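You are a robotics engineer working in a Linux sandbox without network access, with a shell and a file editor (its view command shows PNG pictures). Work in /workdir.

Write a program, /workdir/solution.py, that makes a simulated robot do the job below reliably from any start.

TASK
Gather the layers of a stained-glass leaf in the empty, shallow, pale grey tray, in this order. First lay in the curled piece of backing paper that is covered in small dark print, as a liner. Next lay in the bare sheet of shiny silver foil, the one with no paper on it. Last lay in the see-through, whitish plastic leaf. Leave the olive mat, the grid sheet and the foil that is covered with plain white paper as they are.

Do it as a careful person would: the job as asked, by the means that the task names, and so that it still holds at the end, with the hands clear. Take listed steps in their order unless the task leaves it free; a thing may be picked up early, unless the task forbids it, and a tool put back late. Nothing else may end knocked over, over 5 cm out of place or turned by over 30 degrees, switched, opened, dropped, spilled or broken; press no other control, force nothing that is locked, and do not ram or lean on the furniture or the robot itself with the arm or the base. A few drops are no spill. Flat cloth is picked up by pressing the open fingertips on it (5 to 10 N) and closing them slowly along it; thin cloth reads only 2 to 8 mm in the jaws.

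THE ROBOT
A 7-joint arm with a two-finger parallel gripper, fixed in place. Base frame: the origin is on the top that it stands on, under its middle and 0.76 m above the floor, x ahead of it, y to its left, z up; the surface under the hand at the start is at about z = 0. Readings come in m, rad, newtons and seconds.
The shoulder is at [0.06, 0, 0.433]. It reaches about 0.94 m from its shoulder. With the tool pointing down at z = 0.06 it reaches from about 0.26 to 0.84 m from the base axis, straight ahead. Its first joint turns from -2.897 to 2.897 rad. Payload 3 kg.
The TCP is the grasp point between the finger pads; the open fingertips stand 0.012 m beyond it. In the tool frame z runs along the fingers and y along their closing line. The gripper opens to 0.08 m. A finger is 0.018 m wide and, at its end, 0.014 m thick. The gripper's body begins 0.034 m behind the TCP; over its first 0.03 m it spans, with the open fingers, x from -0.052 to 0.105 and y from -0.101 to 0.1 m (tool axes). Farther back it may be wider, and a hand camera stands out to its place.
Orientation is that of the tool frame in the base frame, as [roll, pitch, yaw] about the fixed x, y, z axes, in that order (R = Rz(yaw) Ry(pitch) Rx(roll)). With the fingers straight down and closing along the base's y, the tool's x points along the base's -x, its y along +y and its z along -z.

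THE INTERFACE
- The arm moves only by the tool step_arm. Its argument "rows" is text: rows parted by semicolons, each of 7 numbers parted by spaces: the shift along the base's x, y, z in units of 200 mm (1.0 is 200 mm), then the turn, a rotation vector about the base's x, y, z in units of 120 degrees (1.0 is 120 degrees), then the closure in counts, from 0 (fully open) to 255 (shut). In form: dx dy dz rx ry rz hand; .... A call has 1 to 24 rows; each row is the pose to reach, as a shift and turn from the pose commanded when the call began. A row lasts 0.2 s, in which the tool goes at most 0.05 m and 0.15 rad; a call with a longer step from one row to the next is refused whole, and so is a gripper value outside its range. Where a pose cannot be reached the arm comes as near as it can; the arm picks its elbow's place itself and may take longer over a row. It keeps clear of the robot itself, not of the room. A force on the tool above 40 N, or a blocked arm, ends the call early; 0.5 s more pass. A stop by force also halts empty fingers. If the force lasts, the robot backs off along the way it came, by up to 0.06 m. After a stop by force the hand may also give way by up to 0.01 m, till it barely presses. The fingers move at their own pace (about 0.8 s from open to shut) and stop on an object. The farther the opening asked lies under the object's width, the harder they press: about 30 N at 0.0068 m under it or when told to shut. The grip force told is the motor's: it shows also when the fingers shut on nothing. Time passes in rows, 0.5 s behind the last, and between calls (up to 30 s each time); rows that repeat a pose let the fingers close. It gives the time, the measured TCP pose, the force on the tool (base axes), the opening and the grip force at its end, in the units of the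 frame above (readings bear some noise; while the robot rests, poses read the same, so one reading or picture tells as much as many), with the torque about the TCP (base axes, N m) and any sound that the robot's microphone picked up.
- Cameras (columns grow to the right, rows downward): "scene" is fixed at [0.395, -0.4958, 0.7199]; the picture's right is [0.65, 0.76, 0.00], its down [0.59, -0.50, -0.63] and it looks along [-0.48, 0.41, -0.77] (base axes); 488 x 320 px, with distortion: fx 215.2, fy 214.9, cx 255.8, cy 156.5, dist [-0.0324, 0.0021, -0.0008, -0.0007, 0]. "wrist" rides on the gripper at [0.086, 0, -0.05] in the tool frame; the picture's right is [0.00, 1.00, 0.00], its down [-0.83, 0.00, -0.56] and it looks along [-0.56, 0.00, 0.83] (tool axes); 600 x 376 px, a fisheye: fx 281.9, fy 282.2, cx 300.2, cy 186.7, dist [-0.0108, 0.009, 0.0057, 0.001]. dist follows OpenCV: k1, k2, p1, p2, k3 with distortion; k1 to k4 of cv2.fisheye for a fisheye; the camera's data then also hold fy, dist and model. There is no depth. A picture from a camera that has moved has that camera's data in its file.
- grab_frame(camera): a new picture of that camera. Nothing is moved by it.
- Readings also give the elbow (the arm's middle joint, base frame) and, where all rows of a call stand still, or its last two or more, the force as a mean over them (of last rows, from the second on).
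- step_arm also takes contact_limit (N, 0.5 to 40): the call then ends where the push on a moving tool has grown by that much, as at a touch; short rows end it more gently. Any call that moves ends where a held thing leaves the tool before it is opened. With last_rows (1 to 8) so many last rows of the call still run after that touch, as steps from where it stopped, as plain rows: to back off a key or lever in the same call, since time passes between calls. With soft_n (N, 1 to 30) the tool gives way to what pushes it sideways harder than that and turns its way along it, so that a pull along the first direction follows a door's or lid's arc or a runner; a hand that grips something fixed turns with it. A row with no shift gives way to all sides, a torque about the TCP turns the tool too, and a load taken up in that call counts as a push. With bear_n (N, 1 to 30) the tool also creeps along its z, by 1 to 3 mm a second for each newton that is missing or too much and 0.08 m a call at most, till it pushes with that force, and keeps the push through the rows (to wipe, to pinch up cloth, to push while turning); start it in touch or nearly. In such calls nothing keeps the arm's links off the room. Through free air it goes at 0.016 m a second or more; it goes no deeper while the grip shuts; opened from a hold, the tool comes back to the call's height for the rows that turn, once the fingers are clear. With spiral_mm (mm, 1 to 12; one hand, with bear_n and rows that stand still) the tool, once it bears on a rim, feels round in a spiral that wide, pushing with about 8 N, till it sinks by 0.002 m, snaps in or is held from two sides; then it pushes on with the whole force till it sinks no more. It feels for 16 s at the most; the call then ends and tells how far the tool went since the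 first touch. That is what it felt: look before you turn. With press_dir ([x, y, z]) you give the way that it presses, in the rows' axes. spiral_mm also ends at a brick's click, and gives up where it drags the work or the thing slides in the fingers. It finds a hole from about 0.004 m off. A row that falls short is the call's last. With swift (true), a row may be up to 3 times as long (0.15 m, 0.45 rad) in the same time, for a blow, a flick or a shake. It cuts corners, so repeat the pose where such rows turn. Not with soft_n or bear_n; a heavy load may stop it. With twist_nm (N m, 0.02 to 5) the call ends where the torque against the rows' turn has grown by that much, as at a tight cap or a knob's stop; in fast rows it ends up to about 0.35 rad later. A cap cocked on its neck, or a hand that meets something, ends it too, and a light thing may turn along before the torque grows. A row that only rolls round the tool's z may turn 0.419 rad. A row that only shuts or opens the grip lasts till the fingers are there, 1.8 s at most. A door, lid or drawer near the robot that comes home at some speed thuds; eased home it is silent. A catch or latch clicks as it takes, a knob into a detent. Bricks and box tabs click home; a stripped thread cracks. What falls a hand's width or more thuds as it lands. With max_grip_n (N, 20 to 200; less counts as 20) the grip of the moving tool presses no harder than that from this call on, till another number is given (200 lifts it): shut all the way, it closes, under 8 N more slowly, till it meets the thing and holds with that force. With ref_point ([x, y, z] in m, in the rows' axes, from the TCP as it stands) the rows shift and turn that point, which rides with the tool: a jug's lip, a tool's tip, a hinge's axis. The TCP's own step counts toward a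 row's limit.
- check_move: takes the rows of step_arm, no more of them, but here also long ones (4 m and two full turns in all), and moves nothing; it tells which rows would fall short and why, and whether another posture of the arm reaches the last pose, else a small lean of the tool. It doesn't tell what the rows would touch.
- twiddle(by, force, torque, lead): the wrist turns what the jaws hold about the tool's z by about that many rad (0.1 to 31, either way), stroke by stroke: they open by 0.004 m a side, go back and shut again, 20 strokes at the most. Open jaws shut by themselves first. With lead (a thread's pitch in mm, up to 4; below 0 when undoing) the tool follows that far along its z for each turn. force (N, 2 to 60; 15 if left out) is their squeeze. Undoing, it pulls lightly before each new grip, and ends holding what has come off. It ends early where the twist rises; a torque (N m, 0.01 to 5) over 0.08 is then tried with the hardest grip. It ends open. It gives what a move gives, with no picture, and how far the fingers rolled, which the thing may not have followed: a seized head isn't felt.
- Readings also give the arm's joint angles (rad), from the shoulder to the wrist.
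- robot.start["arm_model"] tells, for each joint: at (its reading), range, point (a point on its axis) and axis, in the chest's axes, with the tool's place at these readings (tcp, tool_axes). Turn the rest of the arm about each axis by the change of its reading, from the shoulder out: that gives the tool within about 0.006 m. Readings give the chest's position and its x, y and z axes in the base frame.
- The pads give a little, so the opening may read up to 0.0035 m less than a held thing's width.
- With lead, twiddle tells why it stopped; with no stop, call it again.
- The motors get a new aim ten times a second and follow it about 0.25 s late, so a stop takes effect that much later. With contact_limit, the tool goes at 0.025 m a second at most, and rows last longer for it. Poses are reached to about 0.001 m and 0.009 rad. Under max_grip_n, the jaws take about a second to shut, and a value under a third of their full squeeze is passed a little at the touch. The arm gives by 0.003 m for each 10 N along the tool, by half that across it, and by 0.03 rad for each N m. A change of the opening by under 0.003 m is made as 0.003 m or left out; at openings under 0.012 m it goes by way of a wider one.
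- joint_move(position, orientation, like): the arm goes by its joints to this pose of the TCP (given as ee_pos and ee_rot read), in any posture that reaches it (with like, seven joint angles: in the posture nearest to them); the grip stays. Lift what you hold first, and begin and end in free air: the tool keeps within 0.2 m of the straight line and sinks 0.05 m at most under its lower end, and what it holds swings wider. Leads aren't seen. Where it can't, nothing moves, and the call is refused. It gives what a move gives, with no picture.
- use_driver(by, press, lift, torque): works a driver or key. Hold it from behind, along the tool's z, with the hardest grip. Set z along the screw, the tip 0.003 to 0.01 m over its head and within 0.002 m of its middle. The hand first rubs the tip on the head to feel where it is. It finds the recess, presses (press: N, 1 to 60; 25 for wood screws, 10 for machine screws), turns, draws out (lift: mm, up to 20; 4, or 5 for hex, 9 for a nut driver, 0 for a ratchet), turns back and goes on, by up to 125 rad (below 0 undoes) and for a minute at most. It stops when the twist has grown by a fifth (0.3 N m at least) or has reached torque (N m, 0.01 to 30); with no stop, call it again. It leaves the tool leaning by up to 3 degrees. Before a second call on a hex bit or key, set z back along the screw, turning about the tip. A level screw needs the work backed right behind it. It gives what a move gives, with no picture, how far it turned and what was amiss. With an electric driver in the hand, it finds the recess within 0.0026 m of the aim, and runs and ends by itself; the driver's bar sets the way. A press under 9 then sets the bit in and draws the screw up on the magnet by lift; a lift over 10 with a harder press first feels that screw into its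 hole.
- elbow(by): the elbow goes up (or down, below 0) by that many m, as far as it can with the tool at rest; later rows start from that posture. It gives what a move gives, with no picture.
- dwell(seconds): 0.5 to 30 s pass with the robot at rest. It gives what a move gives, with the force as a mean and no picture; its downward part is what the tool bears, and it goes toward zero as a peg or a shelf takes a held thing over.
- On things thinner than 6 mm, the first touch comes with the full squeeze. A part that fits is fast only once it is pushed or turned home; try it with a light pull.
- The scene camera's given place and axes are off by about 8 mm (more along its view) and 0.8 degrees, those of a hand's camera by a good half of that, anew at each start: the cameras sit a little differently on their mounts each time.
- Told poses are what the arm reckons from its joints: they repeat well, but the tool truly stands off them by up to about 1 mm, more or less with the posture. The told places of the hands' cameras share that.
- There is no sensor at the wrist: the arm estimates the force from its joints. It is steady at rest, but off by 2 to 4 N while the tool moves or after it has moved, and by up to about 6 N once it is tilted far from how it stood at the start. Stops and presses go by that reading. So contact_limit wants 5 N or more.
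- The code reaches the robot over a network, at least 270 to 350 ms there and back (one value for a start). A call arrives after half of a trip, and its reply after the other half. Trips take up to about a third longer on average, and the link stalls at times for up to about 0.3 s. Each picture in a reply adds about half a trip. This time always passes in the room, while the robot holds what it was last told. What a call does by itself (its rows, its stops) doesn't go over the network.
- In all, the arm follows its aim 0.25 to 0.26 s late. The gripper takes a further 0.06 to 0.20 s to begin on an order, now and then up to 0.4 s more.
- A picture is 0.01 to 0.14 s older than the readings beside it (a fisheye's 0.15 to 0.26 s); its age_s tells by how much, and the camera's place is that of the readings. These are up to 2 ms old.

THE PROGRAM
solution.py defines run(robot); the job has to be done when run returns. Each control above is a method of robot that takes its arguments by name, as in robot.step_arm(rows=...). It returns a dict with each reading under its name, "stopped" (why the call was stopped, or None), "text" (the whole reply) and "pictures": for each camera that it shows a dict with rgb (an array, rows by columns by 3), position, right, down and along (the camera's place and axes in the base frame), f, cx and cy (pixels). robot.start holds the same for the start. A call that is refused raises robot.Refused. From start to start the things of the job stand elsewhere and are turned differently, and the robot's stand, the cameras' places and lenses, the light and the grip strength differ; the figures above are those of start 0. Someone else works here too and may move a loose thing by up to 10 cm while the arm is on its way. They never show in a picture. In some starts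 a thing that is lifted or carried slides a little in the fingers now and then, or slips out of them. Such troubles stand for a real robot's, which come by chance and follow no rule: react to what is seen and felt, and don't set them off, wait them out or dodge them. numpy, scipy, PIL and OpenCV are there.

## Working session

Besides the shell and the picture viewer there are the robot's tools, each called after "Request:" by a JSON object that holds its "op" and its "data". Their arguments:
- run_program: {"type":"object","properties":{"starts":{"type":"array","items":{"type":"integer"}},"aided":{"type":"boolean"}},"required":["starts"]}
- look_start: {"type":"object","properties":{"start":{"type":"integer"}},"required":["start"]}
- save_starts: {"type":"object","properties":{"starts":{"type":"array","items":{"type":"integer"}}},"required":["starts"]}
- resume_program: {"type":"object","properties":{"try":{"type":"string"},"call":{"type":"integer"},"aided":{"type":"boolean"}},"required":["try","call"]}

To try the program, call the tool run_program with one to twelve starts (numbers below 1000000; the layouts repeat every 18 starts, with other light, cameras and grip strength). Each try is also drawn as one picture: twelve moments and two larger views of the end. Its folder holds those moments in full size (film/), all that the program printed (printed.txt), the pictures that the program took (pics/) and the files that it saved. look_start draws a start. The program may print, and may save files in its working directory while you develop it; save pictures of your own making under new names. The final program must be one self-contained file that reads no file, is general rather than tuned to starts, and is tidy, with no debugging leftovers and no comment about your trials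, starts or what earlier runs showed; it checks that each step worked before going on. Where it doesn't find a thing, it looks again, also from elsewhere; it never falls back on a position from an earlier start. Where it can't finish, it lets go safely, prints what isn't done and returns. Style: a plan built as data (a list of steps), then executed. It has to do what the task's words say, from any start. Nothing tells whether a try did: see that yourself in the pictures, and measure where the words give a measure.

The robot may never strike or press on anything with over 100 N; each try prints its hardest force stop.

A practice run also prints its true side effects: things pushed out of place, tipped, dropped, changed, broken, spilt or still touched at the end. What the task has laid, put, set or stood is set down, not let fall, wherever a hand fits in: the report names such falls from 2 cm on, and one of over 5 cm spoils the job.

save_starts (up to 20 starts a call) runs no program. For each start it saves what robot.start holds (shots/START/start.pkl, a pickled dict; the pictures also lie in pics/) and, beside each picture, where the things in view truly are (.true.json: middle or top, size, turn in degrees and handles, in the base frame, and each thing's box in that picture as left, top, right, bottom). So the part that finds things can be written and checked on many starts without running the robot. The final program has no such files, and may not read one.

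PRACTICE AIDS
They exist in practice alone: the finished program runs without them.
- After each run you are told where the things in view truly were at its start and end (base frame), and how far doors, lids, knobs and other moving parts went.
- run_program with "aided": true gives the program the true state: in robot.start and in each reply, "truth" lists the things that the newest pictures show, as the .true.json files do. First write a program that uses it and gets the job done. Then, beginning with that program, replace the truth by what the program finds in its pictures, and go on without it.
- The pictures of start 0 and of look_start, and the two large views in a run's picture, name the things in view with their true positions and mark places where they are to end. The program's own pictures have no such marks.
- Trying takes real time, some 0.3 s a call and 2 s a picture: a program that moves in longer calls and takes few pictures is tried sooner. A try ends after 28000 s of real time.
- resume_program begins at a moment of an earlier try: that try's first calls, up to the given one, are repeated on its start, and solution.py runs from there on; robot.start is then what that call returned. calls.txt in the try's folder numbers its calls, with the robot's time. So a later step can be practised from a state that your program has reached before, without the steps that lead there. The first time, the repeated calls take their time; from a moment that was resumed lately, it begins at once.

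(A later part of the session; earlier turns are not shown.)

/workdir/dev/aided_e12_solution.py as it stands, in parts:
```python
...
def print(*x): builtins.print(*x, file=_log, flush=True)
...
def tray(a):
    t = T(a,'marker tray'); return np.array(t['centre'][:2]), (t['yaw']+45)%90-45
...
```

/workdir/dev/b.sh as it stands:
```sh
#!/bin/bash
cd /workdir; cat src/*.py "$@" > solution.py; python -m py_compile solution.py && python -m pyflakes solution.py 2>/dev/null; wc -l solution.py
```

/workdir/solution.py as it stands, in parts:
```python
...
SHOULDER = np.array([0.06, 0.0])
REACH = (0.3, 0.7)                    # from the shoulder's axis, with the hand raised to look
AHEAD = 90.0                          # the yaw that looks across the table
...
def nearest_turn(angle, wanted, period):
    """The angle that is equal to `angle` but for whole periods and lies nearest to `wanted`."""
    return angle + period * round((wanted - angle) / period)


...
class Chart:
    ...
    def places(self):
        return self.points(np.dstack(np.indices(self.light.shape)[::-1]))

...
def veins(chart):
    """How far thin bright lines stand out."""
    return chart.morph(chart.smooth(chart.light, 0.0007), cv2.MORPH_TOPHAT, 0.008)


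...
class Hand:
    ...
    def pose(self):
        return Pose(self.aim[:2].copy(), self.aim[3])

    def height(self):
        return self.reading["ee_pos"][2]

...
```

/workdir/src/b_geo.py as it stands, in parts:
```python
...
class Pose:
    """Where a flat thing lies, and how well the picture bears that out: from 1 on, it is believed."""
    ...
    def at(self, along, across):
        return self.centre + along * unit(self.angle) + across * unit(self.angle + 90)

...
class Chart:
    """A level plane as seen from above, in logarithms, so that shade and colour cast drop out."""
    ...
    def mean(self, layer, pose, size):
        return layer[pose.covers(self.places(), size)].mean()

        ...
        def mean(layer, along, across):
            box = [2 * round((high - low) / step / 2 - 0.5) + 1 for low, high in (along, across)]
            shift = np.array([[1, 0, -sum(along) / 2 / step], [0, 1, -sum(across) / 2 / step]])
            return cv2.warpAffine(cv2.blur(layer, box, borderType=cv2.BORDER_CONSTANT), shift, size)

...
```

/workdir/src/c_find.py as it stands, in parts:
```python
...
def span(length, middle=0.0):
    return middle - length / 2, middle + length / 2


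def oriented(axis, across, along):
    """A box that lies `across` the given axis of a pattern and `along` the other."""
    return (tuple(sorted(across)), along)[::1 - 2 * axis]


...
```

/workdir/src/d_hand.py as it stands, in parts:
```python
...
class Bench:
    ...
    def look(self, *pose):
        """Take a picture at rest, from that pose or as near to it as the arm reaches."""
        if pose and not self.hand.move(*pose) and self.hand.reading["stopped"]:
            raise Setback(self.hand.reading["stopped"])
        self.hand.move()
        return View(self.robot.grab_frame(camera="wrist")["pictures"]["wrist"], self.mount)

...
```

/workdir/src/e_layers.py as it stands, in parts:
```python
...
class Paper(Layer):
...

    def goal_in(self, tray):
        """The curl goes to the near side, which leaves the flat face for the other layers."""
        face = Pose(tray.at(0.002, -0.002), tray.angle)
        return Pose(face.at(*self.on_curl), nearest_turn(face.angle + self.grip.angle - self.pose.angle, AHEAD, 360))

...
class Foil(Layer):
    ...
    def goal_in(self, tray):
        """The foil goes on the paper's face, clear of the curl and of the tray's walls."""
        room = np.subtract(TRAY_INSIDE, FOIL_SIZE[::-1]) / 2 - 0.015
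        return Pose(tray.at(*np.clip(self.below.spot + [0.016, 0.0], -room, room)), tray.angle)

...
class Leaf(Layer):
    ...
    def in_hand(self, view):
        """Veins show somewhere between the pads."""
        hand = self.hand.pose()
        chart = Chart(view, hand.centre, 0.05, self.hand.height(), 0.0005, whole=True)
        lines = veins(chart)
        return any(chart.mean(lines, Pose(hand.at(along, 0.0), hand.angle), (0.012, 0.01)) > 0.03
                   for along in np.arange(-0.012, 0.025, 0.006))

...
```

```bash
cd /workdir; python3 - <<'E'
p='src/e_layers.py'; s=open(p).read()
old=s[s.index('        """Veins show somewhere between the pads."""'):s.index('    def goal_in(self, tray):\n        """The leaf goes')]
new='''        """The arch presses on the pads, or veins show somewhere between them."""
        hand = self.hand.pose()
        chart = Chart(view, hand.centre, 0.05, self.hand.height(), 0.0005, whole=True)
        lines = veins(chart)
        between = [Pose(hand.at(along, 0.0), hand.angle) for along in np.arange(-0.012, 0.025, 0.006)]
        veined = any(chart.mean(lines, spot, (0.012, 0.01)) > 0.065 for spot in between)
        return veined or self.hand.reading["gripper_force"] > 0.8

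'''
s=s.replace(old,new); open(p,'w').write(s)
E
dev/b.sh; python3 -m pyflakes solution.py; awk 'length>120' solution.py; cat src/a_head.py src/b_geo.py src/b_geo2.py
```

```text
979 solution.py
    beside = np.array([mean(layer, *oriented(axis, span(margin, sign * (size[axis] + margin) / 2), span(size[1 - axis])))
        middle, size = cv2.minEnclosingCircle(places[labels == 1 + stats[1:, cv2.CC_STAT_AREA].argmax()].astype("f") * 1000)
        return self.look(SHOULDER + outward * np.clip(np.linalg.norm(outward), *REACH) / np.linalg.norm(outward), z, yaw)
        self.tray = Pose(tray.centre, nearest_turn(tray.angle, self.tray.angle if self.tray else AHEAD, 90), tray.rating)
"""Lay the printed backing paper, the bare foil and the clear leaf into the tray, in that order.

Everything is found in pictures of the wrist camera, redrawn as charts seen from straight above.
Lengths are in metres and angles in degrees. The hand always points down; its yaw is the direction
in which its camera looks, and its jaws close across that direction.
"""
import itertools
from collections import Counter, namedtuple
from contextlib import suppress
from dataclasses import dataclass

import cv2
import numpy as np
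from scipy.optimize import least_squares
from scipy.spatial.transform import Rotation

# The things.
TRAY_SIZE, TRAY_INSIDE, TRAY_HEIGHT = (0.19, 0.18), (0.176, 0.176), 0.022
PRINT_SIZE, CURL_WIDTH, CURL_HEIGHT = (0.068, 0.094), 0.033, 0.009
FOIL_SIZE = (0.14, 0.10)
LEAF_RADIUS = 0.033

# The robot.
OPEN = 0.08
FINGERTIP = 0.012                     # how far the fingertips stand below the TCP
SHOULDER = np.array([0.06, 0.0])
REACH = (0.3, 0.7)                    # from the shoulder's axis, with the hand raised to look
AHEAD = 90.0                          # the yaw that looks across the table
HOME = (0.36, 0.30), 0.3, AHEAD       # a pose well clear of everything
UPRIGHT = [0.8, -0.1, 0.0, 2.6, 0.0, 0.7, -0.8]     # the joint angles there, with the elbow up

# The way home for a forearm that lies behind the robot's mast: back round it, and over the shoulder.
ROUND_THE_MAST = [((-0.30, 0.38), 0.3, 0), ((-0.43, 0.14), 0.35, 60), ((-0.25, -0.04), 0.6, 90),
                  ((0.24, 0.06), 0.68, 90), HOME]

# Where the hand goes to look over the table, with its yaw.
SURVEY_HEIGHT, TRAY_VIEW_HEIGHT = 0.27, 0.17
LOOKOUTS = [((0.20, 0.42), 90), ((0.36, 0.22), 150), ((0.42, 0.10), 90), ((0.45, 0.15), 20),
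            ((0.55, 0.00), 90), ((0.50, 0.32), 70), ((0.28, 0.40), 130), ((0.05, 0.38), 90)]

RETRIES = 5                           # for each thing


# ---------------------------------------------------------------- geometry

def unit(angle):
    return np.array([np.cos(np.radians(angle)), np.sin(np.radians(angle))])


def nearest_turn(angle, wanted, period):
    """The angle that is equal to `angle` but for whole periods and lies nearest to `wanted`."""
    return angle + period * round((wanted - angle) / period)


@dataclass
class Pose:
    """Where a flat thing lies, and how well the picture bears that out: from 1 on, it is believed."""
    centre: np.ndarray
    angle: float = 0.0
    rating: float = 0.0

    def at(self, along, across):
        return self.centre + along * unit(self.angle) + across * unit(self.angle + 90)

    def rated(self, factor):
        return Pose(self.centre, self.angle, self.rating * factor)

    def offset(self, point):
        return (point - self.centre) @ np.column_stack([unit(self.angle), unit(self.angle + 90)])

    def covers(self, point, size):
        """Whether a point lies in the rectangle of that size round this pose."""
        return np.all(abs(self.offset(point)) <= np.divide(size, 2), axis=-1)


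class View:
    """A picture of the fisheye. `mount` shifts and turns the told camera, in its own axes."""

    def __init__(self, picture, mount):
        self.picture, self.mount = picture, mount

    def camera(self, mount=None):
        mount = self.mount if mount is None else mount
        axes = np.column_stack([self.picture[key] for key in ("right", "down", "along")])
        eye = self.picture["position"] + axes @ mount[:3]
        return eye, axes @ Rotation.from_rotvec(mount[3:]).as_matrix()

    def rays(self, points):
        eye, axes = self.camera()
        return (points - eye) @ axes

    def on_table(self, rays, mount=None):
        eye, axes = self.camera(mount)
        ways = rays @ axes.T
        return eye[:2] - ways[..., :2] * eye[2] / ways[..., 2:]

    def middle(self):
        return self.on_table(np.array([0.0, -0.1, 1.0]))

    def sample(self, points, whole=False):
        """The colours at a grid of points, and which are in sight: in front of the fingers, or `whole`."""
        picture, k = self.picture, self.picture["dist"]
        x, y, z = np.moveaxis(self.rays(points), -1, 0)
        aside = np.hypot(x, y) + 1e-12
        angle = np.minimum(np.arctan2(aside, z), 1.3)
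        scale = angle * np.polyval([k[3], k[2], k[1], k[0], 1], angle ** 2) / aside
        column = (picture["cx"] + picture["f"] * x * scale).astype("f")
        row = (picture["cy"] + picture["fy"] * y * scale).astype("f")
        rows, columns = picture["rgb"].shape[:2]
        seen = (angle < 1.02) & (column > 1) & (column < columns - 2) & (row > 1)
        colours = cv2.remap(picture["rgb"], column, row, cv2.INTER_CUBIC, borderMode=cv2.BORDER_REPLICATE)
        return colours, seen & (row < rows * (0.95 if whole else 0.69))

    def shows(self, pose, size):
        """Whether all of a rectangle on the table is in sight."""
        corners = [[[*pose.at(x * size[0], y * size[1]), 0.0] for x in (-0.5, 0.5)] for y in (-0.5, 0.5)]
        return bool(self.sample(np.array(corners))[1].all())


class Chart:
    """A level plane as seen from above, in logarithms, so that shade and colour cast drop out."""

    def __init__(self, view, centre, radius, height=0.0, step=0.001, whole=False):
        self.centre, self.step, self.half = np.array(centre, float), step, round(radius / step)
        ticks = np.arange(-self.half, self.half + 1) * step
        x, y = np.meshgrid(centre[0] + ticks, centre[1] + ticks)
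        colours, self.seen = view.sample(np.dstack([x, y, np.full_like(x, height)]), whole)
        red, green, blue = np.moveaxis(np.log(colours.astype("f") + 4), -1, 0)
        self.light = (red + green + blue) / 3
        self.blue = self.smooth(blue - red, 0.001)
        self.pink = self.smooth(red - green, 0.001)

    def points(self, pixels):
        return self.centre + (np.asarray(pixels) - self.half) * self.step

    def places(self):
        return self.points(np.dstack(np.indices(self.light.shape)[::-1]))

    def smooth(self, layer, sigma):
        return cv2.GaussianBlur(layer.astype("f"), (0, 0), sigma / self.step)

    def disc(self, diameter):
        size = 2 * round(diameter / self.step / 2) + 1
        return cv2.getStructuringElement(cv2.MORPH_ELLIPSE, (size, size))

    def morph(self, layer, operation, diameter):
        return cv2.morphologyEx(layer.astype("f"), operation, self.disc(diameter))

    def mean(self, layer, pose, size):
        return layer[pose.covers(self.places(), size)].mean()

    def usual(self, layer, percentile=50):
        return np.percentile(layer[self.seen], percentile) if self.seen.any() else 0.0

    def pale(self):
        """Where the chart shows something white or grey."""
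        coloured = np.hypot(self.blue - self.usual(self.blue), self.pink - self.usual(self.pink)) > 0.16
        return self.seen & ~coloured & (self.light > self.usual(self.light, 75) - 0.9)

    def best_pose(self, layers, angles, rate, step, within=np.inf):
        """Try a pattern at every angle, and at every place that is `within` so far of the centre.

        rate(mean, *layers) rates the pattern for all places at once; mean(layer, along, across)
        is the mean of a layer over that box, in the pattern's own axes.
        """
        shrink, half = self.step / step, int(self.half * self.step / step)
        size = (2 * half + 1,) * 2
        layers = [self.smooth(layer, step / 2) for layer in layers]
        allowed = (np.hypot(*np.indices(size) - half) * step <= within).astype("u1")

        def mean(layer, along, across):
            box = [2 * round((high - low) / step / 2 - 0.5) + 1 for low, high in (along, across)]
            shift = np.array([[1, 0, -sum(along) / 2 / step], [0, 1, -sum(across) / 2 / step]])
            return cv2.warpAffine(cv2.blur(layer, box, borderType=cv2.BORDER_CONSTANT), shift, size)

        best = Pose(self.centre, 0.0, -np.inf)
        for angle in angles:
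            turn = cv2.getRotationMatrix2D((self.half, self.half), float(angle), shrink)
            turn[:, 2] += half - self.half
            ratings = rate(mean, *(cv2.warpAffine(layer, turn, size) for layer in layers))
            _, rating, _, pixel = cv2.minMaxLoc(ratings, allowed)
            if rating > best.rating:
                best = Pose(Pose(self.centre, angle).at(*(np.array(pixel) - half) * step), float(angle), rating)
        return best


def ramp(value, low, high):
    return np.clip((value - low) / (high - low), 0, 1).astype("f")


# ---------------------------------------------------------------- the camera's true mount

def match_patches(first, second, reach, half=12):
    """Points of the table that two charts both show: where each of the two puts them."""
    a, b = (chart.smooth(chart.light, 0.001) - chart.smooth(chart.light, 0.005) for chart in (first, second))
    side = 2 * (half + reach) + 1
    shared = cv2.erode((first.seen & second.seen).astype("u1"), np.ones((side, side), "u1"), borderValue=0)
    shared &= cv2.erode(first.pale().astype("u1"), np.ones((2 * half + 1,) * 2, "u1"))
    corners = cv2.goodFeaturesToTrack(np.clip(a, -0.08, 0.08), 250, 0.01, 10, mask=shared, blockSize=9)
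    pairs = []
    for x, y in [] if corners is None else corners[:, 0].astype(int):
        wide = half + reach
        fit = cv2.matchTemplate(b[y - wide:y + wide + 1, x - wide:x + wide + 1],
                                a[y - half:y + half + 1, x - half:x + half + 1], cv2.TM_CCOEFF_NORMED)
        _, best, _, (column, row) = cv2.minMaxLoc(fit)
        if best < 0.7 or not (0 < column < 2 * reach and 0 < row < 2 * reach):
            continue
        before = np.array([fit[row, column - 1], fit[row - 1, column]])
        after = np.array([fit[row, column + 1], fit[row + 1, column]])
        shift = np.array([column, row]) - reach + (after - before) / (2 * (2 * best - after - before) + 1e-9)
        fit[max(row - 2, 0):row + 3, max(column - 2, 0):column + 3] = -1
        if fit.max() < best - 0.08:
            pairs.append([(x, y), (x, y) + shift])
    points = first.points(np.reshape(pairs, (-1, 2, 2)))
    return np.moveaxis(np.dstack([points, np.zeros((len(points), 2))]), 1, 0)


def fit_mount(views, mount, centre):
    """Set `mount` so that the views agree about the table. Gives the number of points that agree."""
    for reach, tolerance in ((16, 0.002), (6, 0.0006), (6, 0.0004)):
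        charts = [Chart(view, centre, 0.3) for view in views]
        matches = []
        for (one, first), (other, second) in itertools.combinations(zip(views, charts), 2):
            here, there = match_patches(first, second, reach)
            eyes = one.camera()[0], other.camera()[0]
            parallax = (here - eyes[0])[:, :2] / eyes[0][2] - (there - eyes[1])[:, :2] / eyes[1][2]
            parallax /= np.linalg.norm(parallax, axis=1, keepdims=True) + 1e-9
            matches.append((one, one.rays(here), other, other.rays(there), parallax))

        def misfits(guess):
            # A raised point strays only along its parallax, so the two parts are weighed apart.
            parts = [guess / np.repeat([0.007, 0.014], 3)]
            for one, here, other, there, parallax in matches:
                stray = (one.on_table(here, guess) - other.on_table(there, guess)) / tolerance
                parts += [np.sum(stray * parallax, axis=1), np.sum(stray * parallax[:, ::-1] * [1, -1], axis=1)]
            return np.concatenate(parts)

        result = least_squares(misfits, mount, loss="cauchy", x_scale=0.003)
        mount[:] = result.x
    return np.count_nonzero(abs(result.fun[6:]) < 1.5) // 2
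python3.13: No module named pyflakes
```

```bash
cd /workdir; cat src/c_find.py
```

```text
# ---------------------------------------------------------------- finding the things

def span(length, middle=0.0):
    return middle - length / 2, middle + length / 2


def oriented(axis, across, along):
    """A box that lies `across` the given axis of a pattern and `along` the other."""
    return (tuple(sorted(across)), along)[::1 - 2 * axis]


def filled(mean, layer, size, margin=0.012):
    """How evenly a layer fills a rectangle, less how much of it there is beside the rectangle."""
    halves = [((-side / 2, 0), (0, side / 2)) for side in size]
    inside = np.array([mean(layer, *box) for box in itertools.product(*halves)])
    beside = np.array([mean(layer, *oriented(axis, span(margin, sign * (size[axis] + margin) / 2), span(size[1 - axis])))
                       for axis, sign in itertools.product((0, 1), (1, -1))])
    return (inside.mean(0) + inside.min(0) - beside.mean(0) - beside.max(0)) / 2


def outlined(mean, layers, box):
    """How much of a box's outline is a step in the layers."""
    total = 0
    for axis in (0, 1):
        before, after = (oriented(axis, (0, sign * 0.003), span(0.008)) for sign in (-1, 1))
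        steps = np.tanh(sum(abs(mean(layer, *after) - mean(layer, *before)) for layer in layers))
        total = total + sum(mean(steps, *oriented(axis, span(0.001, at), box[1 - axis])) for at in box[axis]) / 4
    return total


def near(angle):
    return angle + np.arange(-7, 8)


def match_tray(chart, angles, step, within=np.inf):
    """The tray is bluer than the table and ends in a thin bright rim."""
    def rate(mean, blue, pale, rim):
        total = 0
        for axis, sign in itertools.product((0, 1), (1, -1)):
            inner, outer = (oriented(axis, span(0.009, side * sign * 0.007), span(0.012)) for side in (-1, 1))
            shares = mean(pale, *inner) + 1e-6, mean(pale, *outer) + 1e-6
            rise = ramp(mean(blue, *inner) / shares[0] - mean(blue, *outer) / shares[1], 0.01, 0.05)
            line = mean(rim, *oriented(axis, span(0.003), span(0.012))) - mean(rim, *inner)
            wall = rise * (np.minimum(*shares) > 0.6) * (0.3 + 0.7 * ramp(line, 0.0, 0.7))
            place = span(0.001, sign * (TRAY_SIZE[axis] / 2 - 0.001))
            total = total + mean(wall, *oriented(axis, place, span(TRAY_SIZE[1 - axis]))) / 4
        return total

    pale, rim = chart.pale(), ramp(chart.morph(chart.light, cv2.MORPH_TOPHAT, 0.008), 0.03, 0.12)
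    return chart.best_pose([chart.blue * pale, pale, rim * chart.seen], angles, rate, step, within).rated(1 / 0.3)


def fit_tray(view, rough, within=np.inf):
    chart = Chart(view, rough.centre, 0.16, TRAY_HEIGHT, whole=True)
    return match_tray(chart, np.r_[near(rough.angle), near(rough.angle + 90)], 0.001, within)


def find_tray(view, centre, radius):
    chart = Chart(view, centre, radius + 0.14, TRAY_HEIGHT, whole=True)
    return fit_tray(view, match_tray(chart, range(0, 180, 3), 0.003))


def ground(chart):
    """The brightness with thin dark strokes taken out."""
    return chart.morph(chart.light, cv2.MORPH_CLOSE, 0.006)


def ink(chart):
    """Thin, dark, colourless strokes on an even pale ground."""
    blank = ground(chart)
    even = chart.morph(blank, cv2.MORPH_GRADIENT, 0.006) < 0.15
    bright = blank > chart.usual(chart.light, 75) - 0.5
    colour = abs(chart.blue - chart.smooth(chart.blue, 0.005))
    return ramp(blank - chart.light - 2 * colour, 0.04, 0.14) * chart.pale() * even * bright


def find_paper(view, centre, radius):
    """The pose of the printed face, pointing away from the blank curl along one of its long sides."""
    def rate_face(mean, strokes):
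        return filled(mean, strokes, PRINT_SIZE)

    def rate_whole(mean, strokes, light, blue, curl_light, curl_blue):
        face = span(PRINT_SIZE[0]), span(PRINT_SIZE[1])
        curl = span(CURL_WIDTH, -(PRINT_SIZE[0] + CURL_WIDTH) / 2), face[1]
        return (3 * rate_face(mean, strokes) + outlined(mean, (light, blue), face)
                + outlined(mean, (curl_light, curl_blue), curl))

    chart = Chart(view, centre, radius + 0.07, 0.001)
    rough = chart.best_pose([ink(chart)], range(0, 180, 6), rate_face, 0.003)
    low, high = (Chart(view, rough.centre, 0.11, height) for height in (0.001, CURL_HEIGHT))
    layers = [ink(low), ground(low) / 0.2, low.blue / 0.05, ground(high) / 0.2, high.blue / 0.05]
    fine = low.best_pose(layers, np.r_[near(rough.angle), near(rough.angle + 180)], rate_whole, 0.001)
    one_sheet = ramp(ground(low)[fine.covers(low.places(), (0.05, 0.06))].std(), 0.08, 0.055)
    return Pose(fine.centre, fine.angle, rough.rating / 0.12 * one_sheet * view.shows(fine, PRINT_SIZE))


def find_foil(view, centre, radius):
    """The bare foil is a whole rectangle of glints and shades."""
    def glitter(chart):
        blank, white = chart.morph(chart.light, cv2.MORPH_CLOSE, 0.004), chart.usual(chart.light, 75)
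        lightest, darkest = (chart.morph(blank, way, 0.012) for way in (cv2.MORPH_DILATE, cv2.MORPH_ERODE))
        relief = chart.morph(blank, cv2.MORPH_TOPHAT, 0.02) + chart.morph(blank, cv2.MORPH_BLACKHAT, 0.02)
        return ramp(relief, 0.05, 0.2) * chart.pale() * (lightest > white - 0.15) * (darkest > white - 0.7)

    def rate_glitter(mean, spots):
        return filled(mean, spots, FOIL_SIZE)

    def rate_whole(mean, spots, light, blue):
        return rate_glitter(mean, spots) + outlined(mean, (light, blue), [span(side) for side in FOIL_SIZE])

    chart = Chart(view, centre, radius + 0.1)
    rough = chart.best_pose([glitter(chart)], range(0, 180, 6), rate_glitter, 0.003)
    chart = Chart(view, rough.centre, 0.15)
    layers = [glitter(chart), chart.light / 0.2, chart.blue / 0.05]
    fine = chart.best_pose(layers, range(0, 180, 2), rate_whole, 0.002)
    fine = chart.best_pose(layers, near(fine.angle), rate_whole, 0.001)
    return Pose(fine.centre, fine.angle, rough.rating / 0.3 * view.shows(fine, FOIL_SIZE))


def veins(chart):
    """How far thin bright lines stand out."""
    return chart.morph(chart.smooth(chart.light, 0.0007), cv2.MORPH_TOPHAT, 0.008)


def patches(mean, layer, count, distance, size):
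    """A layer's means over square patches that stand in a circle."""
    places = [distance * unit(angle) for angle in np.arange(count) * 360 / count]
    return np.array([mean(layer, span(size, x), span(size, y)) for x, y in places])


def cluttered(chart):
    """Where there are hard edges or colours, and so no bare table."""
    return (chart.morph(chart.light, cv2.MORPH_GRADIENT, 0.008) > 0.3) | ~chart.pale()


def find_leaf(view, centre, radius, tray):
    """On the table, the leaf is a round patch of faint veins, a little lighter and bluer than the wood."""
    def rate(mean, *layers):
        blue, light, lines, rough = (patches(mean, layer, 4, 0.012, 0.016) for layer in layers)
        blue_ring, light_ring, lines_ring, rough_ring = (patches(mean, layer, 12, 0.04, 0.01) for layer in layers)
        bluer = blue.min(0) - blue_ring
        bare = (ramp(bluer, 0.005, 0.022) * (bluer < 0.08) * ramp(lines.min(0) - lines_ring, -0.003, 0.003)
                * ramp(rough_ring, 0.4, 0.1))
        lighter = light.mean(0) - np.median(light_ring[:6] + light_ring[6:], axis=0) / 2
        return (np.sort(bare, axis=0)[3:6].mean(0) * ramp(lighter, 0.0, 0.02) * ramp(lighter, 0.3, 0.2)
                * ramp(rough.max(0), 0.3, 0.05))

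    chart = Chart(view, centre, radius + 0.05)
    rough = cluttered(chart) | tray.covers(chart.places(), TRAY_INSIDE)
    leaf = chart.best_pose([chart.blue, chart.light, veins(chart), rough], [0], rate, 0.002)
    chart = Chart(view, leaf.centre, 0.055, step=0.0005)
    places = chart.places()
    for _ in range(8):
        away = np.linalg.norm(places - leaf.centre, axis=-1)
        tint = chart.blue - np.percentile(chart.blue[(away > 0.036) & (away < 0.046)], 40)
        weight = ramp(tint, 0.01, 0.025) * (away < LEAF_RADIUS) + 1e-9
        leaf.centre = np.tensordot(weight, places, 2) / weight.sum()
    lines = veins(chart)
    drawn = (lines > 0.6 * np.percentile(lines[away < 0.025], 85)) & (tint > 0.005) & (away < LEAF_RADIUS + 0.003)
    drawn = chart.morph(drawn, cv2.MORPH_CLOSE, 0.003).astype("u1")
    _, labels, stats, _ = cv2.connectedComponentsWithStats(drawn)
    if len(stats) > 1:
        middle, size = cv2.minEnclosingCircle(places[labels == 1 + stats[1:, cv2.CC_STAT_AREA].argmax()].astype("f") * 1000)
        if abs(size / 1000 - LEAF_RADIUS) < 0.004:
            leaf.centre = np.array(middle) / 1000
    return leaf.rated(1 / 0.45)


def find_foil_in_tray(view, tray, earlier_view, earlier_tray):
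    """Against the tray's floor, the foil is a plain grey patch that was not there before."""
    def plain(chart, tray):
        floor = tray.covers(chart.places(), np.subtract(TRAY_INSIDE, 0.01))
        grey = ramp(np.percentile(chart.blue[floor], 85) - chart.blue, 0.012, 0.03) * floor
        return grey * ramp(chart.smooth(ink(chart), 0.004), 0.1, 0.03)

    def rate(mean, patch):
        return sum(mean(patch, *(span(side * share) for side in FOIL_SIZE)) for share in (0.6, 0.8, 1.0)) / 3

    chart, earlier = Chart(view, tray.centre, 0.13, 0.005), Chart(earlier_view, earlier_tray.centre, 0.13, 0.005)
    patch = plain(chart, tray) * (1 - plain(earlier, earlier_tray))
    return chart.best_pose([patch], tray.angle + np.array([0, 90]), rate, 0.002).rated(1 / 0.3)


def find_leaf_in_tray(view, tray, earlier_view, earlier_tray):
    """On the foil, the leaf is a round patch of bright veins that were not there before."""
    def rate(mean, lines):
        return patches(mean, lines, 4, 0.012, 0.02).mean(0) - patches(mean, lines, 12, 0.04, 0.01).mean(0)

    chart, earlier = Chart(view, tray.centre, 0.13, 0.008), Chart(earlier_view, earlier_tray.centre, 0.13, 0.008)
    known = chart.morph(chart.smooth(ramp(veins(earlier), 0.03, 0.1), 0.002) > 0.3, cv2.MORPH_DILATE, 0.016)
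    lines = ramp(veins(chart), 0.03, 0.1) * (1 - known) * tray.covers(chart.places(), np.subtract(TRAY_INSIDE, 0.01))
    return chart.best_pose([lines], [0], rate, 0.002).rated(1 / 0.15)
```

```bash
cd /workdir; python3 - <<'E'
def sub(p,a,b):
    s=open(p).read(); assert s.count(a)==1,(p,a); open(p,'w').write(s.replace(a,b))
sub('src/c_find.py','''    beside = np.array([mean(layer, *oriented(axis, span(margin, sign * (size[axis] + margin) / 2), span(size[1 - axis])))
                       for axis, sign in itertools.product((0, 1), (1, -1))])
''','''    strips = [oriented(axis, span(margin, sign * (size[axis] + margin) / 2), span(size[1 - axis]))
              for axis, sign in itertools.product((0, 1), (1, -1))]
    beside = np.array([mean(layer, *box) for box in strips])
''')
sub('src/c_find.py','''        middle, size = cv2.minEnclosingCircle(places[labels == 1 + stats[1:, cv2.CC_STAT_AREA].argmax()].astype("f") * 1000)
''','''        largest = places[labels == 1 + stats[1:, cv2.CC_STAT_AREA].argmax()]
        middle, size = cv2.minEnclosingCircle(largest.astype("f") * 1000)
''')
sub('src/d_hand.py','''        return self.look(SHOULDER + outward * np.clip(np.linalg.norm(outward), *REACH) / np.linalg.norm(outward), z, yaw)
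''','''        distance = np.linalg.norm(outward)
        return self.look(SHOULDER + outward * np.clip(distance, *REACH) / distance, z, yaw)
''')
sub('src/d_hand.py','''        self.tray = Pose(tray.centre, nearest_turn(tray.angle, self.tray.angle if self.tray else AHEAD, 90), tray.rating)
''','''        angle = nearest_turn(tray.angle, self.tray.angle if self.tray else AHEAD, 90)
        self.tray = Pose(tray.centre, angle, tray.rating)
''')
E
dev/b.sh; awk 'length>120' solution.py; python3 -c "import solution"; grep -n "open(\|pickle\|truth\|imwrite" solution.py; cp -r src src_bak4; md5sum solution.py; python3 -c "print([(n,n%18) for n in range(300,318)])"
```

```text
983 solution.py
f9ca037c84b9e5a008115797fba411bb  solution.py
[(300, 12), (301, 13), (302, 14), (303, 15), (304, 16), (305, 17), (306, 0), (307, 1), (308, 2), (309, 3), (310, 4), (311, 5), (312, 6), (313, 7), (314, 8), (315, 9), (316, 10), (317, 11)]
```

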